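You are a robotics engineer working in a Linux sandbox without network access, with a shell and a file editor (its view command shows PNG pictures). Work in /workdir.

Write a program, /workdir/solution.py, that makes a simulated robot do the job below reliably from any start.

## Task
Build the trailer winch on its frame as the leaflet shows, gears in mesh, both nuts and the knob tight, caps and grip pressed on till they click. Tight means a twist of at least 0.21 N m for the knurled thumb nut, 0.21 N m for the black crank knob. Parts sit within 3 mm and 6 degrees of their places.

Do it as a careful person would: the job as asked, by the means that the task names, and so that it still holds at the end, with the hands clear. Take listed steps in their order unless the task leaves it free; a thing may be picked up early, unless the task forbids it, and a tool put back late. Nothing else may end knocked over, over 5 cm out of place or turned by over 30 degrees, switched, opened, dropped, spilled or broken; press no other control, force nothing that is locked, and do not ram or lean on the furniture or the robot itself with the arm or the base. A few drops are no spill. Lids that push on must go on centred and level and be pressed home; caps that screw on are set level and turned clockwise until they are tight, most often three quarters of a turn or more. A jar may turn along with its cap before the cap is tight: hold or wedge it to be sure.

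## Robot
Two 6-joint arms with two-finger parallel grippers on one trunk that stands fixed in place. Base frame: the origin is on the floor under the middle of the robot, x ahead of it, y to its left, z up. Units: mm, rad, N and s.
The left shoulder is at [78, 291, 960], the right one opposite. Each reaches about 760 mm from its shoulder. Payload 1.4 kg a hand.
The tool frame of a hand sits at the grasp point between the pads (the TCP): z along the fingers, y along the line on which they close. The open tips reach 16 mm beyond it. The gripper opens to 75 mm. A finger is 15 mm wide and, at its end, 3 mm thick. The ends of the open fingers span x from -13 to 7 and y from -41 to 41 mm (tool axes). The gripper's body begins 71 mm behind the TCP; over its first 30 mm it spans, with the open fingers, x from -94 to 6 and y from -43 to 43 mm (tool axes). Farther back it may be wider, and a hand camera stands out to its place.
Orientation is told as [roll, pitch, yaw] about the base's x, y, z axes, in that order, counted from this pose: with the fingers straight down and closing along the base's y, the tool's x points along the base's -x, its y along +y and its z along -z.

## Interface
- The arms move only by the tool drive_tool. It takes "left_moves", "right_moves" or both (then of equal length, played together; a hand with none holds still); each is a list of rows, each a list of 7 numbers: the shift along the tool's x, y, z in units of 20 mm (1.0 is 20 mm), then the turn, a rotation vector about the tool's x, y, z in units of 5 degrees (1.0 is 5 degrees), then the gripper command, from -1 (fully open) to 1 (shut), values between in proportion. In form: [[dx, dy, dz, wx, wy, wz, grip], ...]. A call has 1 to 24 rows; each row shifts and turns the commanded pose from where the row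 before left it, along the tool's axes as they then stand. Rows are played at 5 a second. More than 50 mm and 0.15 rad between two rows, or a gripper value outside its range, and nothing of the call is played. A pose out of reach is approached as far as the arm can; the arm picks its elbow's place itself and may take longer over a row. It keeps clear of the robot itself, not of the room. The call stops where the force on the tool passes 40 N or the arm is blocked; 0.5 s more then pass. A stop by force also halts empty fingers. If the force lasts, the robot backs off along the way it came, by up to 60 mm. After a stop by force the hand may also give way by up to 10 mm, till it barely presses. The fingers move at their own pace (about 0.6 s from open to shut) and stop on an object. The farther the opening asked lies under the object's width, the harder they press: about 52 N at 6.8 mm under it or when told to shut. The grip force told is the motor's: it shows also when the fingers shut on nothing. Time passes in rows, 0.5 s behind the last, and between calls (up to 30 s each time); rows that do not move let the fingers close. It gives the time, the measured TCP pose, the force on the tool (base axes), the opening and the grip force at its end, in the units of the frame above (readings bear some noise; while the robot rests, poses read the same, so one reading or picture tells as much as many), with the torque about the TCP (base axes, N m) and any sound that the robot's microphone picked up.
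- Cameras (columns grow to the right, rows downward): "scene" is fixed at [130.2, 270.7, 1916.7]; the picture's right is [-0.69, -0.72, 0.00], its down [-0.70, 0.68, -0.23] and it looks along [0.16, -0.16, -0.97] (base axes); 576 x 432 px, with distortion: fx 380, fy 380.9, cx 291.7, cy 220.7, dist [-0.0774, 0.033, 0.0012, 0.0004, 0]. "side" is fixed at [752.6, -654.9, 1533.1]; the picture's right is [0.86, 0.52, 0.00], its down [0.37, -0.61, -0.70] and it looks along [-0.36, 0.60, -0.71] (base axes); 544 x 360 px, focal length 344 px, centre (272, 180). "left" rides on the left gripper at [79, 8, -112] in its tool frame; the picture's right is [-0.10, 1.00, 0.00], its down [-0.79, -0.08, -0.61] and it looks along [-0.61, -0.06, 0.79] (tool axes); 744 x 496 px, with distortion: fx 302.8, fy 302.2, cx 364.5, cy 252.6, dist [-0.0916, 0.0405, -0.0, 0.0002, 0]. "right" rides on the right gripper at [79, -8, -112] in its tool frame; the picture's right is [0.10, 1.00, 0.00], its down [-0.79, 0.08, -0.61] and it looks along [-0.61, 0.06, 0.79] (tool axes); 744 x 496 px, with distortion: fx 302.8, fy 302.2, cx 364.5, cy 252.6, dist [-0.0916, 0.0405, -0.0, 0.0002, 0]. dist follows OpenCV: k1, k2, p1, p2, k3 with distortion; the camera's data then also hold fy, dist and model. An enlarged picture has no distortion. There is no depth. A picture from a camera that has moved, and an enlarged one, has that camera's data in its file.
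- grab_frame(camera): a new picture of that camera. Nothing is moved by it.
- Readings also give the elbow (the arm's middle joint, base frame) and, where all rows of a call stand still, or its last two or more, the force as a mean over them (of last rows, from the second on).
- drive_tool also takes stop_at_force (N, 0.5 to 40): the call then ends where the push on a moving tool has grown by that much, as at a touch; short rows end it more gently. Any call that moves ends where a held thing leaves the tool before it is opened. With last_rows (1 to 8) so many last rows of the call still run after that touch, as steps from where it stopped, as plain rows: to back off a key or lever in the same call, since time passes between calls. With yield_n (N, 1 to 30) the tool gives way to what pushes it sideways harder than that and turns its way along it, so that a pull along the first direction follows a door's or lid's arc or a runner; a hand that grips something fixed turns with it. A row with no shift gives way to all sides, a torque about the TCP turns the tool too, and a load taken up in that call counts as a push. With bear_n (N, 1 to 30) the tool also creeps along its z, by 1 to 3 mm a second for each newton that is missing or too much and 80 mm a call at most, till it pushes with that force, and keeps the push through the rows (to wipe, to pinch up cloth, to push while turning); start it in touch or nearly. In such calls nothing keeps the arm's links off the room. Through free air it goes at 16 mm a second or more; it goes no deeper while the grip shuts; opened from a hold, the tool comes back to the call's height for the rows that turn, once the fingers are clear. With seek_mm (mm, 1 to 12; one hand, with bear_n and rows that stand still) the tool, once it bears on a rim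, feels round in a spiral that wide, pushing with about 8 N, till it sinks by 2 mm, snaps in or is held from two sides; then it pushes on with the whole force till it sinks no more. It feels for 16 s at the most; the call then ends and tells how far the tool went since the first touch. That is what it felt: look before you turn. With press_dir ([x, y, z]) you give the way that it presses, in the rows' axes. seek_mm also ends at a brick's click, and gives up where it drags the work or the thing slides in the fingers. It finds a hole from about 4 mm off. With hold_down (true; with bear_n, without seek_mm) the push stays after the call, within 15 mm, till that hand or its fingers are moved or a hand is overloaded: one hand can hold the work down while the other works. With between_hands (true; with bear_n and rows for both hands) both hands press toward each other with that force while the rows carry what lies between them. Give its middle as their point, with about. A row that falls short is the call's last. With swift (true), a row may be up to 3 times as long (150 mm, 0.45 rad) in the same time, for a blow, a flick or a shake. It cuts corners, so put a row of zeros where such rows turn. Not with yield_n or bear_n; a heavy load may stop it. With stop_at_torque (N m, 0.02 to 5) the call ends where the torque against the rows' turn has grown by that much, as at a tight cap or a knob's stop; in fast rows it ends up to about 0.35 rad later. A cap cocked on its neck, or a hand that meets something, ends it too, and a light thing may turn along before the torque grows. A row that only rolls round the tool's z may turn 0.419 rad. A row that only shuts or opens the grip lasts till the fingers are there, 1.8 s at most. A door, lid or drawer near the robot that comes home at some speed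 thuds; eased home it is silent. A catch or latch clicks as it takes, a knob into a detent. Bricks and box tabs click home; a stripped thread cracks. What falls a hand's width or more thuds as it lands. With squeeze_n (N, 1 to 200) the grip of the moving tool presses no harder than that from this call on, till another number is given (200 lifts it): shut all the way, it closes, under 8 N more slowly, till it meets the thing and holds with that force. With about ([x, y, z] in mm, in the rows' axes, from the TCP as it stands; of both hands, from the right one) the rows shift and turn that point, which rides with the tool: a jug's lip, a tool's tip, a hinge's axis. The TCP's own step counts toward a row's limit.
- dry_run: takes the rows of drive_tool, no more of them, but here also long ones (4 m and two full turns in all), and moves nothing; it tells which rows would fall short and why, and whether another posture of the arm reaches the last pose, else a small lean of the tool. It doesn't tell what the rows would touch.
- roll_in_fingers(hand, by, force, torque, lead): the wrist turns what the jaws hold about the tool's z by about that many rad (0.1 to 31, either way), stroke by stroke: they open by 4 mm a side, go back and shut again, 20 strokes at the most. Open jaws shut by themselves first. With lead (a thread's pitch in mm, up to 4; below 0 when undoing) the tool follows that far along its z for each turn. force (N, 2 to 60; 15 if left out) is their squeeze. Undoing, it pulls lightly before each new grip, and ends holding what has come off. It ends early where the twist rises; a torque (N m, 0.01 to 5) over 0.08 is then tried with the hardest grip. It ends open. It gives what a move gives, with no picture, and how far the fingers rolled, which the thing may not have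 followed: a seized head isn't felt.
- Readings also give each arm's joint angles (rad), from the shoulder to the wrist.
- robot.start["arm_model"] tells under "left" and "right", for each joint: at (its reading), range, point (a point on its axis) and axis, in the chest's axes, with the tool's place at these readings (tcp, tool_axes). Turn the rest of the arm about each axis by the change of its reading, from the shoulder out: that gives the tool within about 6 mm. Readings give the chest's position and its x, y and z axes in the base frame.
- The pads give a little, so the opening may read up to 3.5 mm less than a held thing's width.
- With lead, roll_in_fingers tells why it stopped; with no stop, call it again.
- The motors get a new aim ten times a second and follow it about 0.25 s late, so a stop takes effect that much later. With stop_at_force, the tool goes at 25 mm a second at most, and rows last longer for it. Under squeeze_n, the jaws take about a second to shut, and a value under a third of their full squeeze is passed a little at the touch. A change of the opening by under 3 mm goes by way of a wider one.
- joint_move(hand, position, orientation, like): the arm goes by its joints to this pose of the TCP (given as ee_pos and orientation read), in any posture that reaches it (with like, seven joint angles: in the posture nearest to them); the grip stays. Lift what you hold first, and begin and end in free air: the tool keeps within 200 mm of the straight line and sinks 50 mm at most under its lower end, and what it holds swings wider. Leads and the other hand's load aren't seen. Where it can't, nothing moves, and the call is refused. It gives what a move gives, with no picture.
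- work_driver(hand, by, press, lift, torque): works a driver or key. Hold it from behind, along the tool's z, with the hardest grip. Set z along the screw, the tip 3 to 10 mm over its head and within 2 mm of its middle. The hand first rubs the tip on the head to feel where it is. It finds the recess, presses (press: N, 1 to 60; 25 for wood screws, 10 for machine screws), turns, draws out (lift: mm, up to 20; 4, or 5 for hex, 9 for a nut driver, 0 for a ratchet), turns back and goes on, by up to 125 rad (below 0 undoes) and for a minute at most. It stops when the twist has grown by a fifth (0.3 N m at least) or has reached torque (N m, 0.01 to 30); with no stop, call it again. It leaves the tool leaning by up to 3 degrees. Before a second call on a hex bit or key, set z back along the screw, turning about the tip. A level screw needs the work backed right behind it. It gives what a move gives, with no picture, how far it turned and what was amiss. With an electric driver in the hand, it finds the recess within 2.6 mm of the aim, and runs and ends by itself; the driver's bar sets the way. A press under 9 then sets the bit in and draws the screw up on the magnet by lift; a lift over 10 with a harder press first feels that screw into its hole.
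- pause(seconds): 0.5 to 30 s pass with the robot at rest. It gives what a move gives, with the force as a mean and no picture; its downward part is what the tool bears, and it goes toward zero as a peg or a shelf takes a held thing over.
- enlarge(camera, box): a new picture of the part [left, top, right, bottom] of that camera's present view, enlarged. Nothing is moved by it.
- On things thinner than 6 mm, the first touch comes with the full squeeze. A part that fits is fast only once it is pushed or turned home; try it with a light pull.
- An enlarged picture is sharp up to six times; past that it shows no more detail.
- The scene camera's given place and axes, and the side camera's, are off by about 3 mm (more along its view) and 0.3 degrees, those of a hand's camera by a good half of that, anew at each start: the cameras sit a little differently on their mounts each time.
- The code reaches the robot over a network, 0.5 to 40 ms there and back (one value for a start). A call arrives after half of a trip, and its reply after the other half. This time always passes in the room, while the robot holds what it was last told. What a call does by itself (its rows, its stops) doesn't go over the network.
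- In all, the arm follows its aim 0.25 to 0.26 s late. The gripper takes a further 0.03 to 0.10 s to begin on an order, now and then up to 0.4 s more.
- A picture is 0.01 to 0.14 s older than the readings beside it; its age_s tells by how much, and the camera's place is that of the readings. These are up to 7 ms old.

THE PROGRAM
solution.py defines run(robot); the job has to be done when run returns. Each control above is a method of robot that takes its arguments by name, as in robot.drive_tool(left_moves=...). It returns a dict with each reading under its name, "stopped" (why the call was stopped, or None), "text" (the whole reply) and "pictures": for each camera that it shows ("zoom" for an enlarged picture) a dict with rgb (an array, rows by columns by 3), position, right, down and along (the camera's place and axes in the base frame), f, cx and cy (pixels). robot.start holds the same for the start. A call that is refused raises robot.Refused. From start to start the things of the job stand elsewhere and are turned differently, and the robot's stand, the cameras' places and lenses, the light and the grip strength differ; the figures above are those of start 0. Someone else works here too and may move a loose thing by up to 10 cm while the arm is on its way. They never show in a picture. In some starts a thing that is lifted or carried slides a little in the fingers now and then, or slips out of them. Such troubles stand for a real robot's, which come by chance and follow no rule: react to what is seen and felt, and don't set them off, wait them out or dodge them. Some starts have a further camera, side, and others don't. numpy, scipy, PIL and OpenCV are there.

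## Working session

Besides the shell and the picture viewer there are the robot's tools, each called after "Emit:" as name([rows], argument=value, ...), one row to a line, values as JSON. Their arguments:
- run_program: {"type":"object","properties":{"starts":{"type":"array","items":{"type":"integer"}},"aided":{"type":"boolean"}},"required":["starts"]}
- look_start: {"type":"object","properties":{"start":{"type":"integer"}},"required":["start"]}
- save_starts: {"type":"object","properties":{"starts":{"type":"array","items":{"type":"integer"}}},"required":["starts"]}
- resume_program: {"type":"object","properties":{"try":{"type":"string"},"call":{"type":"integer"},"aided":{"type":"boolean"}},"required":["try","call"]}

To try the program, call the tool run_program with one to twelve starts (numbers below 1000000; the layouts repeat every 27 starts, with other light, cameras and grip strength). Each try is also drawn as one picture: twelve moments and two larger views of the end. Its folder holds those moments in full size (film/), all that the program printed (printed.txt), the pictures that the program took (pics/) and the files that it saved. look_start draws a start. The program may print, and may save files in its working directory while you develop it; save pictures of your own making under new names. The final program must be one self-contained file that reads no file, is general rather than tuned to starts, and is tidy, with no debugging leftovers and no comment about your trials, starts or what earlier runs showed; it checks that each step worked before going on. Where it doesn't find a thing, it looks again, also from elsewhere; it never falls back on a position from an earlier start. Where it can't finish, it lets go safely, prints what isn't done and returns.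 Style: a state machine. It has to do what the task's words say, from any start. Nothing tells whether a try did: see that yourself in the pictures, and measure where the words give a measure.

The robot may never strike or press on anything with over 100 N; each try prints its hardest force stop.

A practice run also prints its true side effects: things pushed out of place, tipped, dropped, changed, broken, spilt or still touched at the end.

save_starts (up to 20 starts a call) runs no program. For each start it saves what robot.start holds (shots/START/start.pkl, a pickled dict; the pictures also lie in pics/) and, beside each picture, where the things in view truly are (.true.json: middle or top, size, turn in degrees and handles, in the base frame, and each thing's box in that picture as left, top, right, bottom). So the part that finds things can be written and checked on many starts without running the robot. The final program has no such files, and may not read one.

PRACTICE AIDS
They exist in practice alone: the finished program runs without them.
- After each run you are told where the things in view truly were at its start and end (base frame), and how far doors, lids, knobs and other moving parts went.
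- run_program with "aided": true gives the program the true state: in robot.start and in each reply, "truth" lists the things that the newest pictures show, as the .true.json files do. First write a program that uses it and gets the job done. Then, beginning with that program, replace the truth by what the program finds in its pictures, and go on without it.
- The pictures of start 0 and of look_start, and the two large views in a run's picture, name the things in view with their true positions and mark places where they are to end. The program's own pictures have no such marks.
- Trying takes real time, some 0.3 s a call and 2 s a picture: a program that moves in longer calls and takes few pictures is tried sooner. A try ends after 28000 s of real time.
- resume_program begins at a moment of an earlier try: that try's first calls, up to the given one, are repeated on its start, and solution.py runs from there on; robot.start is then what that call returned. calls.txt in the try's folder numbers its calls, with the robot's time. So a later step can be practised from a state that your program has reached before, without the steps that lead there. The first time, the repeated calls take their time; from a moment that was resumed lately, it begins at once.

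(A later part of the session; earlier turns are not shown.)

```bash
cd /workdir && cat src/h_scene.py; cat src/k_steps.py
```

```text
from g_arm import *

# ------------------------------------------------------------------- scene

FOOT_HEIGHTS = {"frame": FRAME_HEIGHT, "plate": 14.0, "washer": 19.0, "shaft": 4.0}
PAIRS = ("washer", "nut", "tube")
FINEST = 4.5    # pixels to a mm; finer pictures show more than the shapes know of
ENOUGH = 0.2    # the support from which a thing counts as seen


def spins_of(kind):
    """Turns about a thing's axis, of which one is near to whichever it has."""
    period = PERIODS.get(kind, DEG)
    yaws = np.linspace(0, period, int(period / (12 * DEG)) + 1, endpoint=False)
    return [pose(axes=rz(yaw)) for yaw in wrap(yaws, period)]


def rests_of(thing):
    """All poses in which a loose thing may rest where it is."""
    heading = bearing(thing.pose[:, 2] if thing.fallen and not thing.upended else thing.pose[:, 0])
    for axes in (np.eye(3), *FALLS[thing.kind]):
        on_side = abs(axes[2, 2]) < 0.9
        yaws = np.arange(0, 360, 15 if thing.shape.size < 50 else 180) * DEG - bearing(axes[:, 2]) if on_side else [0]
        spins = [np.eye(4)] if on_side and thing.kind in ("crank", "pawl") else spins_of(thing.kind)
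        for yaw, spin in itertools.product(yaws, spins):
            yield upright(*thing.middle[:2], thing.floor, heading + yaw) @ resting(thing.kind, axes @ spin[:3, :3])


def corners_of(thing):
    return apply(thing.pose, list(itertools.product(*thing.shape.bounds.T)))


def sight_floor(view, points):
    """A pivot on the line of sight to these points, and the errors that one picture leaves there."""
    centre = points.mean(0)
    sight = centre - view.camera[:3, 3]
    across = unit(np.cross(view.camera[:3, 1], sight))
    pivot = pose(centre, np.c_[across, np.cross(unit(sight), across), unit(sight)])
    size = np.sqrt(np.mean(norm(points - centre) ** 2))
    error = np.hypot(0.12, 0.25 * norm(sight) / view.focal[0])
    return pivot, spread(1, 1, 0.7 * norm(sight) / size, 1.5 / size, 1.5 / size, 1 / size) * error ** 2


class Scene:
    """What is known of the bench and the arms, and the looking that keeps it true."""

    def __init__(self, robot):
        self.robot = robot
        self.tracker = Tracker()
        self.arms = [Arm(robot, hand, self.tracker) for hand in SIDES]
        self.arms[1].partner, self.arms[0].partner = self.arms
        self.things = []
        self.leaflet = self.corners = None

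    def all(self, *kinds):
        return [thing for thing in self.things if thing.kind in kinds]

    def one(self, kind):
        return self.all(kind)[0]

    @property
    def middle(self):
        """Where the work is."""
        return np.mean([thing.at for thing in self.all("frame") or self.things], 0)

    def add(self, thing, doubt):
        self.things.append(thing)
        self.tracker.enter(thing, doubt)

    def obstacles(self, *left_out):
        fixed = [self.leaflet, Thing("trunk", np.eye(4))]
        return [thing for thing in self.things + fixed if thing and thing not in left_out]

    def screens(self):
        """All that may hide something from a camera."""
        return self.things + [piece for arm in self.arms for piece in arm.gripper()]

    # -- the camera overhead

    def overhead(self):
        whole = View(self.robot.grab_frame(camera="scene")["pictures"]["scene"])
        ground = np.mgrid[200:841:20, -560:801:20, 740:801:60].reshape(3, -1).T
        at = whole.pixels(ground)
        at, size = at[whole.inside(at, 0)], whole.size // 4
        low, tiles = np.floor(at.min(0)), []
        for cell in np.unique((at - low) // (size - 4), axis=0):
            corner = np.clip(low + cell * (size - 4) - 2, 0, whole.size - size)
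            tiles.append(self.enlarge("scene", np.r_[corner, corner + size]))
        return overhead_map(whole, tiles)

    def enlarge(self, camera, box):
        reply = self.robot.enlarge(camera=camera, box=[int(edge) for edge in box])
        return View(reply["pictures"]["zoom"])

    def lacking(self, kind):
        return 1 + (kind in PAIRS) - len(self.all(kind))

    def floor_for(self, kind):
        return self.corners + UP * FOOT_HEIGHTS.get(kind, 0)

    def survey(self, sought):
        """Finds all that is not built in; of the sought kind, it keeps only what it sees."""
        view = self.overhead()
        self.corners, self.leaflet = find_bench(view)
        loose = [t for t in self.things if t.kind != "frame" and (not t.carrier or t.carrier in self.all("block"))]
        free = beside(view, [t for t in (*self.things, self.leaflet) if t not in loose])
        self.things = [t for t in self.things if t not in loose or t.kind != sought]
        for kind in MARKS:
            known = [thing for thing in self.all(kind) if thing in loose]
            wanted = self.lacking(kind) + len(known)
            if not wanted or kind == sought and kind in FALLS:
                continue
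            for new in likeliest(find(view, kind, free, self.floor_for(kind)), wanted):
                cover(view, free, new)
                if known and (not self.lacking(kind) or min(norm(old.at - new.at) for old in known) < 10):
                    self.renew(known, new)
                else:
                    self.add(new, standing_doubt(new, 1.5))
        for _ in range(self.lacking(sought)):
            self.seek(view, sought)
        self.add_holders()

    def renew(self, known, new):
        """Moves the nearest of the known things to where the new one was found."""
        thing = min(known, key=lambda old: norm(old.at - new.at))
        known.remove(thing)
        thing.local, thing.doubtful = new.local, thing.doubtful or norm(thing.at - new.at) > 6
        self.tracker.enter(thing, standing_doubt(thing, 1.5))

    def seek(self, view, kind):
        """Looks on a map for a thing of that kind: on the bench, on the frame, or fallen over."""
        see_through = self.things if kind == "frame" else [] if kind in FALLS else self.all("stand", "rack")
        bench = beside(view, [t for t in (*self.things, self.leaflet) if t not in see_through])
        found = (find(view, kind, bench, self.floor_for(kind))
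                 + find_fallen(view, kind, bench & cv2.erode(mask_of(view, self.corners), None, iterations=8)))
        for frame in self.all("frame"):
            deck = beside(view, [t for t in self.things if t is not frame])
            for mark in view.pixels(apply(frame.pose, [(*at, 0) for at in (BEARING, *SCREWS)])):
                cv2.circle(deck, np.rint(mark).astype(int), 7, 0, -1)
            found += find(view, kind, deck, apply(frame.pose, np.c_[rounded(250, 114), np.zeros(4)]))
        for thing in likeliest(found, 1):
            thing.doubtful = True
            self.add(thing, standing_doubt(thing, 2.0))

    def add_holders(self):
        """Adds what follows from the things found: the holders, and the shaft in its block."""
        washers = [washer.at for washer in self.all("washer") if not washer.carrier]
        if self.lacking("stand") and len(washers) == 2:
            stand = Thing("stand", upright(*np.mean(washers, 0)[:2], BENCH_Z, bearing(np.subtract(*washers))))
            self.add(stand, standing_doubt(stand, 1.5))
        if self.lacking("rack") and self.all("plate"):
            rack = Thing("rack", raised(self.one("plate").pose, -FOOT_HEIGHTS["plate"]))
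            self.add(rack, standing_doubt(rack, 2.0))
        if self.lacking("shaft") and self.all("block"):
            shaft = Thing("shaft", pose(UP * FOOT_HEIGHTS["shaft"]), self.one("block"), doubtful=True)
            self.add(shaft, spread(0.4, 0.4, 0.3, 0.01, 0.01, 0.01))

    # -- the cameras on the hands

    def picture(self, arm, points=None):
        """A hand's picture, enlarged round these points; and its camera's pose on the eye."""
        view, lens = None, arm.lens
        arm.rest()
        arm.partner.rest()
        if points is not None:
            at = lens.lens(apply(inv(arm.eye.pose @ arm.mount), points)).clip(0, lens.size)
            half = lens.size * np.clip(((np.ptp(at, axis=0) + 16) / lens.size).max(), 1 / 6, 1) / 2
            middle = np.clip((at.min(0) + at.max(0)) / 2, half, lens.size - half)
            if half[0] < 0.35 * lens.size[0]:
                view = self.enlarge(arm.hand, np.r_[middle - half, middle + half])
        view = view or View(self.robot.grab_frame(camera=arm.hand)["pictures"][arm.hand])
        arm.observe(view.camera @ inv(arm.mount))
        view.eye, view.mount = arm.eye, arm.mount
        if points is not None:
            view.shrink(FINEST * norm(np.mean(points, 0) - self.aimed(view).camera[:3, 3]) / view.focal[0])
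        view.screens = [t for t in self.screens() if t.kind != "palm" or norm(t.at - arm.at) > 1]
        return self.aimed(view)

    @staticmethod
    def aimed(view):
        view.camera = view.eye.pose @ view.mount
        return view

    def match(self, view, things, extra=None):
        """Fits the things, as one body, to the picture. Gives the support and what to accept."""
        points, ways, _ = self.aimed(view).edges_of(things, view.screens)
        if len(points) < 12:
            return 0.0, None
        pivot, floor = sight_floor(view, points)
        slopes = np.mean([self.tracker.slopes(thing, view.eye, pivot) for thing in things], 0)
        doubt = self.tracker.expect(slopes) + floor * len(things)
        if extra is not None:
            carry = adjoint(inv(pivot) @ things[0].pose)
            doubt = doubt + carry @ extra @ carry.T
        fit = align(view, points, ways, pivot, doubt, search(view, points, ways, pivot, doubt))
        oddness = fit.step @ np.linalg.solve(doubt, fit.step)
        note("   fit", [t.kind for t in things][:2], len(points), "sup %.2f odd %.1f" % (fit.support, oddness),
             fit.step * (1, 1, 1, 57.3, 57.3, 57.3), "wide" if extra is not None else "")
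        return fit.support - 0.002 * oddness * max(1, 120 / len(points)), (slopes, fit.step, doubt, fit.spread)

    def sight(self, view, thing, extra=None):
        """Updates on the thing if it shows; `extra` is how far it may have moved unnoticed."""
        support, finding = self.match(view, [thing])
        if extra is not None:
            wider, other = self.match(view, [thing], extra)
            if wider > max(ENOUGH, 1.12 * support + 0.02):
                self.tracker.loosen(thing, extra)
                self.tracker.accept(*other)
                self.tracker.loosen(thing, extra / 16)
                support, finding = self.match(view, [thing])
        if support > ENOUGH:
            self.tracker.accept(*finding)
        return support

    def find_among(self, view, thing, poses):
        """Moves the thing's model to that one of these poses which fits the picture best."""
        def support(place):
            self.tracker.hand_over(thing, thing.carrier, place)
            return self.match(view, [thing])[0]

        self.tracker.hand_over(thing, thing.carrier, max(poses, key=support))

    def find_turn(self, view, thing):
        """Finds how the thing is turned about its axis."""
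        if thing.kind in PERIODS:
            spins = spins_of(thing.kind)
            self.tracker.loosen(thing, spread(0, 0, 0, 0, 0, PERIODS[thing.kind] / len(spins) / 3))
            self.find_among(view, thing, thing.pose @ spins)

    def find_rest(self, arm, thing):
        """Finds which way up and which way round a loose thing lies."""
        view = self.picture(arm, thing.middle + np.vstack([np.eye(3), -np.eye(3)]) * (thing.shape.size / 2 + 10))

        def evidence(place):
            thing.local = place
            self.tracker.enter(thing, standing_doubt(thing, 2.5) + spread(0, 0, 0, 0, 0, 2 / thing.shape.size))
            return max(self.match(view, [thing])[0] - ENOUGH, 0) * len(view.edges_of([thing], view.screens)[0])

        places = [thing.pose, *rests_of(thing)]
        with quiet(): table = [(round(evidence(p)), round(lean_of(p) / DEG), round(bearing(p[:, 2]) / DEG)) for p in places]  # DEV
        note("  RESTS", thing.kind, sorted({t[1:]: t for t in sorted(table)}.values())[:-6:-1], "first", table[0])  # DEV
        places = [places[np.argmax([t[0] for t in table])]]  # DEV
        evidence(max(places, key=evidence))

    def look_at(self, arm, thing, extra=None, any_turn=False):
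        view = self.picture(arm, corners_of(thing))
        if any_turn:
            self.find_turn(view, thing)
        support = self.sight(view, thing, extra)
        show(self.aimed(view), [thing])  # DEV
        return support > ENOUGH

    def look_around(self, arm, together=False):
        """Takes the arm's bearings from all that stands in its wide view."""
        view = self.picture(arm)
        standing = [t for t in self.things if t.carrier is None and t.kind not in ("rack", "shaft")]
        if together:
            support, finding = self.match(view, standing)
            if support > 0.5 * ENOUGH:
                self.tracker.accept(*finding)
        owner = self.aimed(view).edges_of(standing, view.screens)[2]
        counts = np.bincount(owner, minlength=len(standing))
        supports = {standing[i]: self.sight(view, standing[i]) for i in np.argsort(-counts) if counts[i] > 30}
        show(self.aimed(view), standing)  # DEV
        return supports

    def look_at_fingers(self, arm):
        """Learns how the camera sits on its hand."""
        fingers = arm.gripper()[:2]
        edges = [(apply(f.pose, f.shape.rims[:, 0]), f.shape.rims[:, 1] @ f.pose[:3, :3].T) for f in fingers]
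        points, ways = (np.vstack(part) for part in zip(*edges))
        view = self.picture(arm, points)
        pivot, floor = sight_floor(view, points)
        slopes = self.tracker.slopes(arm, arm.eye, pivot)
        doubt = self.tracker.expect(slopes) + floor
        fit = align(view, points, ways, pivot, doubt, search(view, points, ways, pivot, doubt))
        note("fingers", arm.hand, fit.support, fit.step)
        if fit.support > ENOUGH:
            self.tracker.accept(slopes, fit.step, doubt, fit.spread)
from j_plans import *


# ------------------------------------------------------------- the leaflet

@dataclass(frozen=True)
class Step:
    kind: str
    guide: str          # the thing whose pin or hole it goes on
    at: tuple           # that pin's place on the guide
    seat: float         # the height of the part's foot on the guide when it is home
    mouth: float        # and where it first meets the pin
    fix: str = ""       # how it is made fast
    drop_cost: float = 0.02
    ledges: tuple = ()  # further heights at which it may catch

    @property
    def depth(self):
        return self.mouth - self.seat

    @property
    def gates(self):
        """The heights over the seat at which the part has to be in line, from the top down."""
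        return sorted((height - self.seat for height in (self.mouth, *self.ledges)), reverse=True)


STEPS = (
    Step("washer", "frame", AXLE, 0, 83.5),
    Step("drum", "frame", AXLE, 1.5, 83.5, drop_cost=0.2),
    Step("cheek", "frame", AXLE, 53.5, 83.5),
    Step("washer", "frame", AXLE, 65.5, 83.5),
    Step("shaft", "frame", BEARING, -15.4, 0, drop_cost=1),
    Step("ring", "shaft", (0, 0), 26, 130, drop_cost=0.05, ledges=(110,)),
    Step("pawl", "frame", PAWL_POST, 12, 29.6, drop_cost=0.2),
    Step("yellow cap", "frame", PAWL_POST, 22, 29.6, "press", 1),
    Step("tube", "frame", LEFT_STUD, 0, 84.7),
    Step("tube", "frame", RIGHT_STUD, 0, 84.7),
    Step("plate", "frame", (0, 0), 70, 84.7, drop_cost=0.5, ledges=(114.6,)),
    Step("bush", "shaft", (0, 0), 85.7, 130, drop_cost=0.1, ledges=(110,)),
    Step("nut", "frame", LEFT_STUD, 74, 84.7, "screw", 0.3),
    Step("nut", "frame", RIGHT_STUD, 74, 84.7, "screw", 0.3),
    Step("blue cap", "frame", AXLE, 74, 83.5, "press", 0.3),
    Step("crank", "shaft", (0, 0), 110, 130, drop_cost=0.5),
    Step("knob", "shaft", (0, 0), 120, 130, "screw", 0.3),
    Step("grip", "crank", CRANK_PIN, 10, 50, "press", 1),
)
PAWL_YAW = 1.5 * DEG    # its tip just clears the ring's teeth


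@dataclass(frozen=True)
class Lever:
    """A part that swings on its pin, and has to end in a given turn on the frame."""
    kind: str
    yaw: float
    slack: float
    hold: Hold


# The levers, under the part by which each is swung.
LEVERS = {"pawl": Lever("pawl", PAWL_YAW, 4.5 * DEG, HOLDS["pawl"][1]),
          "grip": Lever("crank", 0.0, 1.5 * DEG, HOLDS["grip"][0])}


def seat_of(scene, step, yaw=0.0):
    return scene.one(step.guide).pose @ upright(*step.at, step.seat, yaw)


def meshing_yaw(scene):
    """A turn of the shaft on the frame at which its teeth fall between the drum's."""
    drum = yaw_of(inv(scene.one("frame").pose) @ scene.one("drum").pose)
    return wrap(-4 * drum, 36 * DEG)


def seat_yaws(scene, step):
    """The turns on its guide in which the part may sit, and what speaks against each."""
    if step.kind == "shaft":
        yaws = meshing_yaw(scene) + np.arange(0, 360, 36) * DEG
        return yaws, 3 * np.abs(wrap(yaws, 60 * DEG))
    if step.kind == "crank":
        shaft = yaw_of(inv(scene.one("frame").pose) @ scene.one("shaft").pose)
        return [wrap(shaft, 60 * DEG) - shaft], 0.0
    fixed = {"pawl": [PAWL_YAW], "plate": [0.0], "ring": np.arange(0, 360, 60) * DEG}
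    return fixed.get(step.kind, np.arange(0, 360, 15) * DEG), 0.0


def nearest_seat(scene, step, place):
    """The turn of the seat that suits a part which is about to come down in that pose."""
    yaws, costs = seat_yaws(scene, step)
    return yaws[np.argmin(costs + 4 * np.abs(wrap(np.subtract(yaws, yaw_of(inv(seat_of(scene, step)) @ place)))))]


def plan_step(scene, step, thing, shunned=(), in_place=False):
    if thing.fallen and thing.kind not in RODS:
        return plan_righting(scene, thing, seat_of(scene, step), shunned)
    yaws, costs = ([nearest_seat(scene, step, thing.pose)], 0.0) if in_place else seat_yaws(scene, step)
    return plan_move(scene, thing, step, [seat_of(scene, step, yaw) for yaw in yaws], costs, shunned)
```

```bash
cd /workdir && ls; ls */ | head -60; d=$(ls -d */048_start3049 2>/dev/null); echo $d; ls $d; sed -n 455,485p $d/calls.txt | cut -c1-330
```

```text
dev
pics
runs
shots
solution.py
src
start0
view
dev/:
__pycache__
arm0.py
bias.py
build.py
c1.py
c2.py
c3.py
c4.py
cam.py
drv.py
drv2.py
drv3.py
drv4.py
drv5.py
e1.py
e2.py
e3.py
e4.py
ed.py
fake.py
fing.py
g1.py
hook.py
ins.py
kin.py
leaf.py
light.pkl
m1.py
m2.py
m3.py
maps
mk_maps.py
n.sh
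obs.py
ortho.py
p1.py
p2.py
q1.py
q2.py
q3.py
q4.py
q5.py
q6.py
q7.py
q8.py
r1.py
r2.py
r3.py
r4.py
r5.py
r6.py
r7.py
rp.py
s1.py
s2.py
sheet.py
shp.py
solution_041.py
solution_047.py
runs/048_start3049
calls.txt
film
film.png
pics
printed.txt
solution.py
455 680.9 s enlarge
456 681.3 s enlarge
457 685.6 s drive_tool
458 686.6 s pause
459 686.7 s grab_frame
460 688.3 s drive_tool
461 689.3 s pause
462 689.3 s grab_frame
463 692.2 s drive_tool
464 693.0 s joint_move
465 693.9 s drive_tool
466 695.6 s drive_tool
467 697.4 s drive_tool
468 698.4 s pause
469 698.5 s grab_frame
470 701.7 s drive_tool
471 705.7 s drive_tool
472 706.9 s drive_tool
473 708.4 s drive_tool
474 709.3 s drive_tool
475 710.1 s joint_move
476 715.9 s drive_tool
477 716.8 s drive_tool
478 717.6 s joint_move
479 723.3 s drive_tool
480 724.0 s drive_tool
481 724.1 s grab_frame
482 724.1 s enlarge
483 724.1 s enlarge
484 724.2 s enlarge
485 724.2 s enlarge
```

```bash
cd /workdir && cat src/g_arm.py
```

```text
from f_tracker import *

# -------------------------------------------------------------------- arms
# The six joints: swing, shoulder, elbow, wrist pitch, wrist yaw, roll.

SIDES = {"left": 1, "right": -1}
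LINKS = np.array([264.0, 252.24, 74.0])
ELBOW_KINK = 0.24017
WRIST_TO_TCP = np.array([44.0, 0.0, 166.3])
JOINT_AXES = np.array([(0, 0, 1), (0, 1, 0), (0, 1, 0), (0, 1, 0), (-1, 0, 0), (0, 0, 1)], float)
JOINT_LOW = np.array([-2.0, -0.9, 0.5, -1.49, -1.49, -2.015])
JOINT_HIGH = np.array([2.0, 2.015, 2.7, 1.49, 1.49, 2.015])
EASY_ELBOW = 0.66
# Each link's mass in kg, and where it lies from the link's joint.
MASSES = ((1.2, (0, 0, 132)), (1.0, (0, 0, 126)), (0.45, (0, 0, 37)), (0.4, (0, 0, 20)),
          (0.6, (0, 0, 80)))
STIFFNESS = np.array([80, 80, 80, 10, 10, 10]) * 1e3    # N mm to a rad
FRICTION = np.array([7, 16, 13, 12, 12, 8]) * 1e-3       # as dead bands
FULL_OPENING = 75.0
SURE_ROWS = 120    # after so many rows the robot's own sum of them may have drifted from ours
NO_FORCE = (0.0, (0, 0, 0))    # an upward force that the tool exerts, and the point where it does
# An arm's errors: joint offsets, bending under weight, shift and lean of its foot, link lengths,
# and what is left at the tool in the present posture.
OFFSETS, BENDING, FOOT, LENGTHS, REST = np.split(np.arange(24), [6, 10, 15, 18])
REST_DOUBT = spread(0.4, 0.4, 0.4, 0.002, 0.002, 0.002)
ARM_DOUBT = block_diag(spread(0.6, 0.8, 1.0, 3.5, 2.8, 3.0) * DEG ** 2,
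                       spread(0.3, 2, 3, 6) * 1e-6, spread(20, 12, 7, 0.014, 0.014),
                       spread(1, 1, 1), REST_DOUBT)


def chain(q, links=LINKS):
    """The poses of the six joints and of the tool, from the arm's foot."""
    frames = [pose(axes=rz(q[0]))]
    for shift, axes in (((20, 0, 0), ry(q[1])), ((0, 0, links[0]), ry(q[2] - ELBOW_KINK)),
                        ((0, 0, links[1]), ry(q[3] + ELBOW_KINK)), ((0, 0, links[2]), rx(-q[4])),
                        (0, rz(q[5])), (WRIST_TO_TCP, None)):
        frames.append(frames[-1] @ pose(shift, axes))
    return np.array(frames)


def joints_for(tool, links=LINKS):
    """The joint angles for a tool pose from the foot; the elbow is overbent if out of reach."""
    wrist = apply(tool, -WRIST_TO_TCP)
    swing = bearing(wrist)
    axes = rz(-swing) @ tool[:3, :3]
    pitch, yaw = np.arctan2(axes[0, 2], axes[2, 2]) % (2 * np.pi), np.arcsin(axes[1, 2].clip(-1, 1))
    roll = bearing((rx(yaw) @ ry(-pitch) @ axes)[:, 0])
    out = np.hypot(*wrist[:2]) - 20 - links[2] * np.sin(pitch)
    up = wrist[2] - links[2] * np.cos(pitch)
    cosine = (out ** 2 + up ** 2 - links[0] ** 2 - links[1] ** 2) / (2 * links[0] * links[1])
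    bend = np.arccos(np.clip(cosine, -1, 1))
    shoulder = np.arctan2(out, up) - np.arctan2(np.sin(bend), links[0] / links[1] + np.cos(bend))
    elbow = bend + ELBOW_KINK
    return np.array([swing, shoulder, elbow, pitch - shoulder - elbow, yaw, roll])


def jacobian(frames, point):
    axes = np.einsum("nij,nj->ni", frames[:6, :3, :3], JOINT_AXES)
    return np.hstack([np.cross(axes, point - frames[:6, :3, 3]), axes]).T


def weight_torques(frames):
    """What the arm's own weight puts on each joint, in N m."""
    axes = np.einsum("nij,nj->ni", frames[:6, :3, :3], JOINT_AXES)
    torques = np.zeros(6)
    for link, (mass, centre) in enumerate(MASSES, 1):
        lever = apply(frames[link], centre) - frames[:6, :3, 3]
        moment = lever[:, 0] * axes[:, 1] - lever[:, 1] * axes[:, 0]
        torques[:link + 1] += 9.81e-3 * mass * moment[:link + 1]
    return torques


def leeway(q):
    """How far the joints are from their limits."""
    return min((q - JOINT_LOW).min(), (JOINT_HIGH - q).min())


def tool_axes(heading, tilt):
    """Fingers that close level and lean from straight down toward the heading."""
    return rz(heading) @ ry(-tilt) @ FINGERS_DOWN


class Stopped(Exception):
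    """The arm has run into something."""


class Lost(Exception):
    """A part is not where it was believed to be."""


class Arm:
    def __init__(self, robot, hand, tracker):
        self.robot, self.hand, self.tracker = robot, hand, tracker
        self.side = SIDES[hand]
        self.foot = pose((60, 300 * self.side, 960))
        self.carrier = self.held = self.partner = None
        self.errors = np.zeros(len(ARM_DOUBT))
        self.errors[[1, *BENDING]] = -0.01, 0.0011, 0.0, 0.008, 0.01
        self.sag = np.zeros(6)
        self.load = self.push = NO_FORCE
        self.opening, self.squeeze = FULL_OPENING, 200
        self.q, self.clicks, self.held_width = None, 0, 0.0
        self.moving, self.rows_played = False, 0
        self.read(robot.start)
        self.command, self.aim = self.reading, self.q
        self.eye = Thing("camera", np.eye(4), self)
        self.lens = View(robot.start["pictures"][hand])
        self.mount = inv(self.reading) @ self.lens.camera
        tracker.enter(self, ARM_DOUBT)
        tracker.enter(self.eye, spread(1.7, 1.7, 1.7, 0.003, 0.003, 0.003))
        tracker.measure(tracker.slopes(self, None, pose(self.at))[:3],
                        self.reading[:3, 3] - self.at, spread(10, 10, 8))

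    # -- where it is

    def read(self, reply):
        self.width = reply[f"{self.hand}_grip_width"]
        self.posture = reply[f"{self.hand}_joint angles"]
        self.force = np.array(reply[f"{self.hand}_contact_force"])
        self.torque = np.array(reply[f"{self.hand}_torque"])
        roll, pitch, yaw = reply[f"{self.hand}_orientation"]
        self.observe(pose(reply[f"{self.hand}_ee_pos"], rz(yaw) @ ry(pitch) @ rx(roll) @ FINGERS_DOWN))

    def observe(self, reading):
        self.reading = reading
        q = joints_for(inv(self.foot) @ reading)
        if self.q is not None:
            kept = np.exp(-norm(q - self.q) / 0.5)
            outward = np.r_[unit(apply(inv(reading), self.foot[:3, 3])), 0, 0, 0]
            stretch = outward * 7 * np.exp(-5 * (min(q[2], self.elbow(self.frames(q)[-1])) - ELBOW_KINK) ** 2)
            self.errors[REST] *= kept
            self.tracker.fade(self.tracker.slots[self][REST], kept,
                              (1 - kept ** 2) * (REST_DOUBT + np.outer(stretch, stretch)))
        self.q, self._slopes = q, None
        self.correct(0)

    def correct(self, step):
        self.errors = self.errors + step
        self.pose = self.frames(self.q)[-1]
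        self.at = self.pose[:3, 3]

    def gripper(self, tool=None, width=None):
        tool = self.pose if tool is None else tool
        half = (self.width if width is None else width) / 2
        return [Thing("finger", tool @ pose((0, half, 0))), Thing("thumb", tool @ pose((0, -half, 0))),
                Thing("palm", tool)]

    def slopes(self):
        if self._slopes is None:
            probes = np.sqrt(ARM_DOUBT) * 1e-3
            self._slopes = np.stack([
                step_of(self.frames(self.q, self.errors + d)[-1] @ inv(self.pose)) / d.max()
                for d in probes], 1)
        return self._slopes

    def true_foot(self, errors):
        return self.foot @ nudge(np.r_[errors[FOOT], 0])

    @staticmethod
    def joint_errors(q, errors):
        return errors[OFFSETS] + np.r_[0, errors[BENDING], 0] * weight_torques(chain(q))

    def frames(self, q, errors=None):
        """Where the joints and the tool truly are when the joints read so."""
        errors = self.errors if errors is None else errors
        frames = self.true_foot(errors) @ chain(q + self.joint_errors(q, errors),
                                                LINKS + errors[LENGTHS])
        frames[-1] = frames[-1] @ nudge(errors[REST])
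        return frames

    def elbow(self, tool):
        """How far the elbow is truly bent with the tool there. A stretched arm reads badly."""
        return joints_for(shifted(tool, -self.foot[:3, 3]))[2]

    def solve(self, tool, least_elbow=JOINT_LOW[2]):
        """What the joints read with the tool truly there; None if it is out of reach."""
        q = joints_for(inv(self.true_foot(self.errors)) @ tool @ inv(nudge(self.errors[REST])),
                       LINKS + self.errors[LENGTHS])
        if leeway(q) < -0.15 or min(q[2], self.elbow(tool)) < least_elbow:
            return None
        q = q - self.joint_errors(q - self.errors[OFFSETS], self.errors)
        return q if leeway(q) > 0.01 else None

    def solve_near(self, tool, least_elbow=JOINT_LOW[2]):
        """The joints for that pose, drawn in toward the foot as far as is needed to reach it."""
        inward = unit((self.foot[:3, 3] - tool[:3, 3]) * (1, 1, 0))
        for distance in np.arange(0, 20) ** 2:
            q = self.solve(shifted(tool, inward * distance), least_elbow)
            if q is not None:
                return q
        return None

    def reach(self, tool, least_elbow=JOINT_LOW[2]):
        q = self.solve_near(tool, least_elbow)
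        if q is None:
            raise Stopped("out of reach")
        return q

    # -- how it moves

    @staticmethod
    def give(q, force, point):
        """How far the joints yield when that point of the tool bears this force upward."""
        frames = chain(q)
        return jacobian(frames, apply(frames[-1], point))[2] * force / STIFFNESS

    def command_for(self, q):
        """The pose to command, so that the soft joints rest at these angles under their load."""
        give = self.give(q, *self.load) + self.give(q, *self.push)
        return self.foot @ chain(np.clip(q - self.sag + give, JOINT_LOW, JOINT_HIGH))[-1]

    @contextlib.contextmanager
    def bearing(self, force, point):
        """Moves made meanwhile press that point of the tool down with this force."""
        self.push = -force, point
        try:
            yield
        finally:
            self.push = NO_FORCE

    def row(self, step=np.zeros(6)):
        return np.r_[step / np.repeat([20, 5 * DEG], 3), 1 - 2 * self.opening / FULL_OPENING].tolist()

    def rows_through(self, poses):
        return [self.row(step_of(inv(a) @ b)) for a, b in itertools.pairwise([self.command, *poses])]

    def commands(self, path):
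        """A pose for each of these joint angles, and more between them where the step is long."""
        poses = [self.command]
        for before, q in itertools.pairwise([self.q, *path]):
            start, goal = poses[-1], self.command_for(q)
            step = step_of(inv(start) @ goal)
            bending = abs(q[2] - before[2]) / max(0.05, 0.25 * (min(q[2], before[2]) - ELBOW_KINK))
            count = int(max(norm(step[:3]) / 49, norm(step[3:]) / 0.148, bending)) + 1
            poses += [between(start, goal, (k + 1) / count) for k in range(count)]
        return poses[1:]

    def allows(self, path):
        """Whether the robot itself finds that way free."""
        few = path[::-(len(path) // 24 + 1)][::-1]
        try:
            reply = self.robot.dry_run(**{f"{self.hand}_moves": self.rows_through(map(self.command_for, few))})
        except self.robot.Refused:
            return False
        return "short" not in reply["text"]

    def take_in(self, reply):
        """Notes what a call tells of both arms, and raises what has gone wrong."""
        stop = reply["stopped"] or "out of reach" * ("out of reach" in reply["text"])
        for arm in (self, self.partner):
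            arm.read(reply)
            arm.clicks += "heard" in reply["text"] and "snap" in reply["text"].split("heard")[1]
            if reply["stopped"] or stop and arm is self:
                arm.command, arm.aim, arm.rows_played = arm.reading, arm.q, SURE_ROWS
        for arm in (self, self.partner):
            if arm.held and arm.width < arm.held_width - 5:
                raise Lost(f"the {arm.unload(None).kind} has slipped out")
        if stop:
            raise Stopped(stop)

    def drive(self, rows, **options):
        reply = self.robot.drive_tool(**{f"{self.hand}_moves": rows}, squeeze_n=self.squeeze, **options)
        self.moving, self.rows_played = True, self.rows_played + len(rows)
        for row in rows:
            self.command = self.command @ nudge(row[:6] * np.repeat([20, 5 * DEG], 3))
        self.take_in(reply)

    def unload(self, carrier):
        """Notes that what the hand held now rests on that carrier."""
        thing, self.held, self.load = self.held, None, NO_FORCE
        self.tracker.hand_over(thing, carrier)
        return thing

    def anchor(self):
        """Makes the commanded pose exactly known again if it is in doubt; in free air only."""
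        if self.rows_played >= SURE_ROWS:
            angles = Rotation.from_matrix(self.command[:3, :3] @ FINGERS_DOWN).as_euler("xyz")
            self.rows_played = 0
            with contextlib.suppress(self.robot.Refused):
                self.take_in(self.robot.joint_move(hand=self.hand, position=self.command[:3, 3].tolist(),
                                                   orientation=angles.tolist(), like=self.posture))

    def play(self, path, **options):
        """Commands these joint angles."""
        rows = self.rows_through(self.commands(path))
        for first in range(0, len(rows), 24):
            self.drive(rows[first:first + 24], **options)
        self.aim = path[-1]

    def rest(self):
        """Waits until the arm stands still."""
        for _ in range(4 * self.moving):
            before = self.reading
            self.take_in(self.robot.pause(seconds=0.5))
            if distance_between(before, self.reading, 150) < 1.5:
                break
        self.moving = False

    def follow(self, path, **options):
        """Goes through these joint angles, each moving joint led by its dead band."""
        led, stuck, sense = [], self.q, np.zeros(6)
        for q in path:
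            moving = np.abs(q - stuck) > 1.5e-3
            sense, stuck = np.where(moving, np.sign(q - stuck), sense), np.where(moving, q, stuck)
            led.append(q + 0.8 * FRICTION * sense)
        self.play([*led, led[-1]], **options)
        self.aim = self.q

    def line(self, goal, stride):
        """The joint angles along the tool's straight way to that pose."""
        step = step_of(inv(self.pose) @ goal)
        count = int(max(norm(step[:3]) / stride, norm(step[3:]) / 0.1)) + 1
        path = [self.solve_near(between(self.pose, goal, (k + 1) / count)) for k in range(count)]
        return [q for q in path if q is not None] or [self.q]

    def slide(self, goal, stride=12.0):
        self.follow(self.line(goal, stride))

    def shiver(self, q, rows=10):
        """A dying shiver, after which friction leaves the joints nearly where they are told."""
        swing = FRICTION * (1, 1, -1, 1, 1, 1)
        self.play([q + swing * (-1) ** (k + 1) * size
                   for k, size in enumerate(np.linspace(1.7, 0.7, rows))] + [q])

    def settle(self, goal, point=(0, 0, 0), above=0.0, within=0.7):
        """Comes to rest in free air where sinking by `above` would bring the point to its goal."""
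        q, place = self.reach(goal), apply(goal, point)
        way = jacobian(self.frames(q), place)[:3, 1]
        q[1] += above / way[2]
        for attempt in range(9):
            self.anchor()
            off = apply(self.pose, point) - place
            miss = norm(off - way * off[2] / way[2] if above else off)
            note("  settle", np.round((self.q - q) * 1e3, 1), "miss %.1f dz %.1f" % (miss, off[2] - above), np.round(self.sag * 1e3))
            turn = norm(rotvec(inv(goal) @ self.pose))
            if max(miss, 0.3 * abs(off[2] - above), 40 * turn) < within * max(1, 0.35 * attempt):
                return
            if miss > 12 and attempt > 1:
                break
            self.shiver(q)
            self.sag = np.clip(0.95 * self.sag + 0.4 * np.clip(self.q - q, -0.015, 0.015), -0.025, 0.025)
        if miss > 2 + within:
            self.sag = np.zeros(6)
            raise Stopped("something is in the hand's way")

    def sink(self, depth, slack=1.0):
        """Lowers the tool by the shoulder alone, which keeps what settle has gained."""
        shoulder, level = np.eye(6)[1], self.at[2] - depth
        q = self.q - shoulder * depth / jacobian(self.frames(self.q), self.at)[2, 1]
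        for lead in (0.8, 1.05, 1.3):
            self.play([q + shoulder * FRICTION * lead] * 2)
            note("  sink", round(depth, 1), "left %.1f" % (self.at[2] - level))
            if self.at[2] < level + slack:
                break
        self.aim = self.q

    def grip(self, opening, squeeze=200):
        rows = self.rows_through(self.commands([self.aim]))[-23:]
        self.opening, self.squeeze = np.clip(opening, 0, FULL_OPENING), squeeze
        self.drive(rows + [self.row()])
```

```bash
cd /workdir && cat src/i_routes.py; cat src/e_survey.py; cat dev/w1.py; ls runs/048_start3049/pics | sed -n 1,400p | grep -E '^(45|46|47|48|49|50)[0-9].*png' | head -80 | tr '\n' ' '
```

```text
from h_scene import *


# ------------------------------------------------------ clearance and routes

def skin(shape, stride):
    """Points all over a shape's solids."""
    def ticks(low, high):
        return np.linspace(low, high, int((high - low) / stride) + 2)

    points = []
    for box in shape.boxes:
        grid = np.array(list(itertools.product(*map(ticks, box[:3], box[3:]))))
        points.append(grid[np.any((grid == box[:3]) | (grid == box[3:]), 1)])
    for x, y, radius, foot, top in shape.rods:
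        rim = polar(radius, ticks(0, 2 * np.pi * radius) / radius, (x, y))
        points.append([(*p, z) for p in rim for z in ticks(foot, top)])
    return np.vstack(points)


def finger_skin():
    points = []
    for z in (16, 12, 8, 3, -3, -10, -17, -25, -33, -42, -52, -66):
        back, thick = (np.interp(-z, -FINGER[:, 0], FINGER[:, k]) for k in (1, 2))
        for x in np.linspace(back, 7, int((7 - back) / 7) + 3):
            points += [(x, y, z) for y in np.linspace(0, thick, 2 + int(thick / 8) * (x in (back, 7)))]
    return np.array(points)


FINGER_SKIN = finger_skin()
PALM_SKIN = skin(SHAPES["palm"], 11)
# The joint that each ball rides on (6 is the tool), its centre there, and its radius.
ARM_BALLS = np.array([
    *((1, 0, 0, z, 52) for z in range(60, 241, 60)),
    *((2, 0, 0, z, 52) for z in range(0, 251, 50)), (3, -66, 0, 80, 38), (5, 0, 0, 0, 42),
    (5, 0, 0, 50, 40), *((6, x, y, -72, 26) for x in (-78, -12) for y in (-46, 0, 46)),
    (6, 86, 0, -123, 30), (6, 40, 0, -115, 26), *((6, x, y, z, 22) for x, z in ((-22, -30), (0, 0))
                                                  for y in (-28, 28))])
ARMS_APART = 15.0
PARKED = np.array([1.5, 0.05, 1.68, 1.4, 0, 0])


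@functools.cache
def part_skin(kind):
    return skin(SHAPES[kind], 8)


def gripper_skin(width):
    finger = FINGER_SKIN + (0, width / 2, 0)
    return np.vstack([finger, finger * (1, -1, 1), PALM_SKIN])


def clearance(points, things, horizon=40.0):
    """The least distance between the points and the things, if it is under the horizon."""
    least = horizon
    for thing in things:
        local = apply(inv(thing.pose), points)
        low, high = thing.shape.bounds
        reach = max(least, 0)
        near = local[np.all((local > low - reach) & (local < high + reach), 1)]
        if len(near):
            least = min(least, thing.shape.distance(near).min())
    return least


def balls(frames):
    """Balls, as centre and radius, that hold the forearm, the wrist and the gripper."""
    joints = frames[ARM_BALLS[:, 0]]
    centres = np.einsum("nij,nj->ni", joints[:, :3, :3], ARM_BALLS[:, 1:4]) + joints[:, :3, 3]
    return np.c_[centres, ARM_BALLS[:, 4]]


def gap_between(a, b):
    return (cdist(a[:, :3], b[:, :3]) - a[:, 3:] - b[:, 3]).min()


def part_balls(thing, place):
    points = apply(place, part_skin(thing.kind)[::5])
    return np.c_[points, np.zeros(len(points))]


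def swept(arm, path):
    """The balls that the arm and its load fill on their way: truly, and, far aside, as the robot reckons."""
    out, aside = [], raised(arm.foot, 5000)
    for q in path:
        frames = arm.frames(q)
        out += [balls(frames), balls(aside @ chain(q))]
        if arm.held:
            out.append(part_balls(arm.held, frames[-1] @ arm.held.local))
    return np.vstack(out)


def partner_balls(arm):
    return swept(arm.partner, [arm.partner.q])


def column(arm, tool, height):
    """The joints along the way straight up from a pose."""
    count = int(height / 25) + 1
    path = [arm.solve_near(raised(tool, height * k / count), EASY_ELBOW) for k in range(1, count + 1)]
    return [q for q in path if q is not None] if height else []


def sweep(a, b):
    """Joint angles from one posture to another, in rows that start and end gently."""
    frames = [chain(q)[-1] for q in np.linspace(a, b, 5)]
    steps = np.array([step_of(inv(p) @ q) for p, q in itertools.pairwise(frames)])
    count = int(4 * max(norm(steps[:, :3]).max() / 38, norm(steps[:, 3:]).max() / 0.13)) + 1
    shares = (np.arange(count + 1) + 0.5).clip(max=count) / count
    return list(a + (b - a) * shares[:, None])


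def plan_route(scene, arm, goal):
    """A way up, across and down to these joint angles."""
    cloud = gripper_skin(max(arm.width, arm.opening))[::3]
    if arm.held:
        cloud = np.vstack([cloud, apply(arm.held.local, part_skin(arm.held.kind))])
    things = scene.obstacles(arm.held)
    start, end = arm.pose, arm.frames(goal)[-1]

    def room(q):
        points = apply(arm.frames(q)[-1], cloud)
        return min(clearance(points, things), points[:, 2].min() - BENCH_Z)

    choices = []
    for level in (0, *range(810, 1100, 35)):
        up = [arm.q, *column(arm, start, max(level - start[2, 3], 0))]
        down = [goal, *column(arm, end, max(level - end[2, 3], 0))]
        across = sweep(up[-1], down[-1])
        checked = np.linspace(up[-1], down[-1], 2 * len(across))
        wanted = min(22.0, 4 + norm(start[:3, 3] - end[:3, 3]) / 4 + 100 * norm(goal - arm.q))
        choices.append((min(map(room, checked)), up[1:] + across + down[-2::-1]))
        if choices[-1][0] >= wanted:
            break
    note("  route", arm.hand, np.round([c[0] for c in choices]))
    return max(choices, key=lambda choice: choice[0])[1]


def parked(arm):
    return PARKED * (arm.side, 1, 1, 1, 1, 1)


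def make_way(scene, arm, keep_off):
    """Draws the arm back toward its parking place until it is clear of these balls."""
    if gap_between(swept(arm, [arm.q]), keep_off) > ARMS_APART:
        return
    other = partner_balls(arm)
    away = unit((arm.at - arm.partner.at) * (1, 1, 0))
    if gap_between(swept(arm, plan_route(scene, arm, parked(arm))), other) < 5:
        arm.slide(shifted(arm.pose, 50 * away + 30 * UP), 25)
    path = plan_route(scene, arm, parked(arm))
    clear = [gap_between(swept(arm, [q]), keep_off) > ARMS_APART + 20 for q in path[:-1]] + [True]
    note("  make way", arm.hand, clear.index(True) + 1, "of", len(path))
    arm.follow(path[:clear.index(True) + 1])


def travel(scene, arm, goal, then=()):
    """Takes the arm to these joint angles; the other one makes way for that and for what follows."""
    arm.anchor()
    path = plan_route(scene, arm, goal)
    make_way(scene, arm.partner, swept(arm, [*path, *then]))
    arm.follow(path)
from d_vision import *

# ------------------------------------------------------------------ survey

AREA = np.array([[200.0, -560.0], [1000.0, 800.0]])
MAP_SCALE = 1.4    # pixels to a mm
# A round mark on each kind of thing: its middle, the radii of its edges, a colour and its radius.
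MARKS = {
    "frame": ((*BEARING, 0), [7.25], "white", 45),
    "plate": ((*BEARING, 4), [9.85], "white", 17),
    "drum": ((0, 0, 51), [10.7, 27], "blue", 19),
    "cheek": ((0, 0, 2), [40], "brass", 30),
    "block": ((0, 0, 20), [], "wood", 21),
    "washer": ((0, 0, 2.5), [7.15, 16], "white", 11.5),
    "knob": ((0, 0, 16), [4.8, 8.4], "black", 11.5),
    "pawl": ((0, 0, 10), [4.55, 9], "red", 6.8),
    "bush": ((0, 0, 12.6), [7.3, 14], "brass", 10.2),
    "nut": ((0, 0, 14), [5, 14.2], "brass", 9),
    "tube": ((0, 0, 70), [4.6, 9.5], "white", 7),
    "crank": ((0, 0, 10), [5.5], "white", 9),
    "ring": ((0, 0, 10), [8.5], "steel", 12),
    "blue cap": ((0, 0, 13), [11.3], "blue", 6),
    "yellow cap": ((0, 0, 11), [8], "yellow", 4),
    "grip": ((0, 0, 64), [13.2], "black", 8),
}


def overhead_map(whole, tiles):
    """The enlarged tiles joined into one picture, as a camera looking straight down sees it."""
    eye = whole.camera[:3, 3]
    height, width = np.rint(np.ptp(AREA, axis=0) * MAP_SCALE).astype(int)
    row, column = np.mgrid[4:height:8, 4:width:8] / MAP_SCALE
    ground = np.dstack([AREA[1, 0] - row, AREA[1, 1] - column, np.full(row.shape, BENCH_Z)])

    def pixels_in(view):
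        return cv2.resize(view.pixels(ground).astype(np.float32), (width, height))

    at = pixels_in(whole)
    coarse, shown = whole.sample(at), whole.inside(at)
    rgb = coarse.copy()
    for tile in tiles:
        at = pixels_in(tile)
        inside = tile.inside(at, 1)
        if inside.any():
            rgb[inside] = tile.sample(at)[inside]
            rgb[inside] *= np.median((coarse[inside] + 1) / (rgb[inside] + 1), 0)
    cy, cx = (AREA[1] - eye[:2]) * MAP_SCALE
    rgb[~shown] = 0
    return View(dict(rgb=rgb, f=(eye[2] - BENCH_Z) * MAP_SCALE, cx=cx, cy=cy, position=eye,
                     right=(0, -1, 0), down=(-1, 0, 0), along=(0, 0, -1)))


def mark_strength(view, kind):
    """How much each pixel of the map looks like the middle of that kind's mark."""
    (_, _, z), radii, colour, colour_radius = MARKS[kind]
    scale = view.focal[0] / (view.camera[2, 3] - BENCH_Z - z)
    half = int(max(*radii, colour_radius, 0) * scale) + 3
    y, x = np.mgrid[-half:half + 1, -half:half + 1]

    def ring(radius):
        weight = np.exp(-(np.hypot(x, y) - radius * scale) ** 2)
        return weight / weight.sum()

    def edge(radius):
        return sum(cv2.filter2D(view.grain(0.8)[..., i], -1, ring(radius) * wave(2 * np.arctan2(y, x)))
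                   for i, wave in enumerate((np.cos, np.sin)))

    tint = cv2.filter2D(view.likeness(view.tones, colour), -1, ring(colour_radius))
    return functools.reduce(np.minimum, map(edge, radii), 1.0) * (0.2 + tint ** 2)


def best_yaw(view, thing, centre, others=(), yaws=None):
    """The thing's pose after that turn about an upright through `centre` which fits best."""
    if yaws is None:
        period = PERIODS.get(thing.kind, 0.01)
        yaws = np.arange(0, period, 1.5 / np.ptp(thing.shape.bounds[:, 0]))
    poses = [turned(thing.pose, centre, rot(thing.pose[:3, 2] * yaw)) for yaw in yaws]
    return max(poses, key=lambda p: view.backing(Thing(thing.kind, p), others, 1.3))


def find(view, kind, free, floor):
    """What may be things of that kind, each with its merit, standing between the corners of that floor."""
    if kind not in MARKS:
        return []
    mark = np.array(MARKS[kind][0], float)
    strength = mark_strength(view, kind) * free * mask_of(view, floor + UP * mark[2])
    found, best = [], strength.max()
    while len(found) < 5 and strength.max() > 0.5 * best:
        row, column = np.unravel_index(np.argmax(strength), strength.shape)
        share = strength[row, column] / max(best, 0.4)
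        cv2.circle(strength, (column, row), int(12 * MAP_SCALE), 0, -1)
        centre = view.ground((column, row), floor[0, 2] + mark[2])
        thing = Thing(kind, best_yaw(view, Thing(kind, pose(centre - mark)), centre))
        fit = align(view, *view.edges_of([thing], gap=1.5)[:2], thing.pose,
                    spread(2, 2, 0.01, 1e-4, 1e-4, 0.1), np.zeros(6))
        thing.correct(fit.step)
        found.append((share * fit.support * (0.3 + 0.7 * view.colour_match(thing)), thing))
    note("find", kind, np.round([f[0] for f in found], 2))
    return found


def likeliest(found, count):
    return [thing for merit, thing in sorted(found, key=lambda f: -f[0])[:count] if merit > 0.2]


def hull_of(view, points):
    return cv2.convexHull(np.rint(view.pixels(points)).clip(-9999, 9999).astype(np.int32))


def mask_of(view, points):
    return cv2.fillConvexPoly(np.zeros(view.rgb.shape[:2], np.uint8), hull_of(view, points), 1)


def cover(view, free, thing):
    """Takes what the thing hides off the free part of the map."""
    rods = [[(*p, z) for p in circle(radius + 1, (x, y))[::4] for z in (foot, top)]
            for x, y, radius, foot, top in thing.shape.rods]
    boxes = [list(itertools.product(*box.reshape(2, 3).T)) for box in thing.shape.boxes]
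    for corners in rods + boxes:
        cv2.fillConvexPoly(free, hull_of(view, apply(thing.pose, corners)), 0)


def beside(view, things):
    """The part of the map that these things leave free."""
    free = np.ones(view.rgb.shape[:2], np.uint8)
    for thing in things:
        cover(view, free, thing)
    return free


def outlines(mask, width):
    """The outlines of the mask's patches that are wider than that, the largest first."""
    kernel = cv2.getStructuringElement(cv2.MORPH_ELLIPSE, (int(width * MAP_SCALE) | 1,) * 2)
    mask = cv2.morphologyEx(mask.astype(np.uint8), cv2.MORPH_OPEN, kernel)
    found, _ = cv2.findContours(mask, cv2.RETR_EXTERNAL, cv2.CHAIN_APPROX_NONE)
    return sorted(found, key=cv2.contourArea, reverse=True)


def standing_doubt(thing, shift, rise=0.15, lean=0.001):
    """The doubt about a thing that rests within about that shift of its place."""
    turn = 2 * shift / thing.shape.size if thing.fallen else shift / np.ptp(thing.shape.bounds[:, 0])
    carry = adjoint(pose(thing.shape.middle * thing.fallen, thing.pose[:3, :3].T))
    turn_shows = thing.kind in PERIODS or thing.fallen
    return carry @ spread(shift, shift, rise, lean, lean, turn if turn_shows else 1e-3) @ carry.T


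def lay_on(view, thing, mask, reach):
    """Shifts the thing, by up to `reach` pixels, until its silhouette best fills a patch of the mask.

    Gives how well it does so, up to 1.
    """
    silhouette = 1 - beside(view, [thing])
    x, y, width, height = cv2.boundingRect(silhouette)
    if not width:
        return 0.0
    inner = np.pad(silhouette[y:y + height, x:x + width], 8).astype(np.float32)
    outer = cv2.dilate(inner, None, iterations=8) - inner
    middle = np.array([x + width / 2, y + height / 2]) - 0.5
    window = cv2.getRectSubPix(mask, inner.shape[::-1] + 2 * reach, middle, patchType=cv2.CV_32F)
    matches = cv2.matchTemplate(window, inner / inner.sum() - outer / outer.sum(), cv2.TM_CCORR)
    _, match, _, at = cv2.minMaxLoc(matches)
    before, after = view.ground([middle, middle + at - reach], thing.middle[2])
    thing.local = shifted(thing.local, after - before)
    return match


def find_fallen(view, kind, free):
    """What may be parts of that kind that have fallen over, each with its merit."""
    size, found = SHAPES[kind].size, []
    odd = free & (cv2.blur(view.likeness(view.tones, "bench"), (3, 3)) < 0.3)
    for outline, axes in itertools.product(outlines(odd, 7)[:12], FALLS.get(kind, [])):
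        corner, extent = np.reshape(cv2.boundingRect(outline), (2, 2))
        if norm(extent) < 0.7 * size * MAP_SCALE:
            continue
        rest = resting(kind, axes)
        middle = view.ground(corner + extent / 2, BENCH_Z + Thing(kind, rest).middle[2])
        guesses = [Thing(kind, upright(*middle[:2], BENCH_Z, yaw) @ rest)
                   for yaw in np.arange(0, 2 * np.pi, min(0.26, 10 / size))]
        for thing in sorted(guesses, key=lambda guess: -lay_on(view, guess, odd, extent // 2))[:4]:
            points, ways, _ = view.edges_of([thing], gap=1.5)
            if len(points) > 12:
                doubt = standing_doubt(thing, 1.5) + spread(0, 0, 0, 0, 0, 3 / size)
                fit = align(view, points, ways, thing.pose, doubt, search(view, points, ways, thing.pose, doubt))
                thing.correct(fit.step)
                found.append(((0.2 + 0.6 * fit.support) * lay_on(view, thing, odd, 0 * extent), thing))
    return found


def find_bench(view):
    """The corners of the bench's top, and the leaflet."""
    green = view.likeness(view.tones, "bench") > 0.5
    rim = cv2.convexHull(outlines(green, 8)[0])
    top = cv2.fillConvexPoly(np.zeros(green.shape, np.uint8), rim, 1)
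    sheet = max(outlines(top & ~green, 30)[:2], key=lambda o: -o[:, 0, 1].mean())
    points = view.ground(sheet[:, 0], BENCH_Z)
    chords = [(a, b) for a, b in zip(points[::10], np.roll(points, -300, 0)[::10])
              if unit(b - a)[1] < -0.8]
    on_line = max((np.abs((points - a) @ unit(np.cross(UP, b - a))) < 2 for a, b in chords),
                  key=np.sum)
    foot = points[on_line]
    left, right = foot[np.argmax(foot[:, 1])], foot[np.argmin(foot[:, 1])]
    leaflet = Thing("leaflet", upright(*(left + right) / 2, bearing(right - left)))
    return view.ground(cv2.boxPoints(cv2.minAreaRect(rim)), BENCH_Z), leaflet
from rp import *
def pics(name):
    J=sorted((f for f in glob.glob(f'/workdir/runs/{name}/pics/*.json') if 'true' not in f and '/000_' not in f),key=lambda f:int(f.split('/')[-1].split('_')[0])); return J
def pic(f):
    d=json.load(open(f)); d['rgb']=np.array(Image.open(f[:-4]+'png').convert('RGB')); return d
def maps(name):
    J=pics(name)
    for i,f in enumerate(J):
        if 'scene' in f:
            w=View(pic(f)); T=[]
            for g in J[i+1:]:
                if 'zoom' not in g or norm(np.array(json.load(open(g))['position'])-w.camera[:3,3])>5: break
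                T.append(View(pic(g)))
            yield overhead_map(w,T)
if __name__=='__main__':
    import e_survey; e_survey.note=print
    m=next(maps('041_start1044')); c,l=find_bench(m); print(c.round(),l.at)
    F=find(m,'frame',beside(m,[l]),c+UP*24); print([(round(a,2),t.at.round(),round(m.backing(t),2),round(m.colour_match(t),2)) for a,t in F])
    L=np.log(cv2.blur(m.rgb,(3,3))+8)[9,9]; print(np.r_[L[:2]-L[1:],L.mean()]-m.tones[9,9])
    t=F[0][1]; print(np.percentile(m.sample(m.pixels(apply(t.pose,t.shape.patches[0][1])),m.tones),[10,50,90],axis=0))
    cv2.imwrite('../view/l002.png',cv2.resize(m.rgb[...,::-1].clip(0,255).astype(np.uint8),None,fx=.6,fy=.6,interpolation=3))
460_zoom.png 461_zoom.png 464_zoom.png 467_zoom.png 474_zoom.png 480_zoom.png 483_zoom.png 484_zoom.png 500_zoom.png 501_zoom.png 504_left.png 507_left.png 
```

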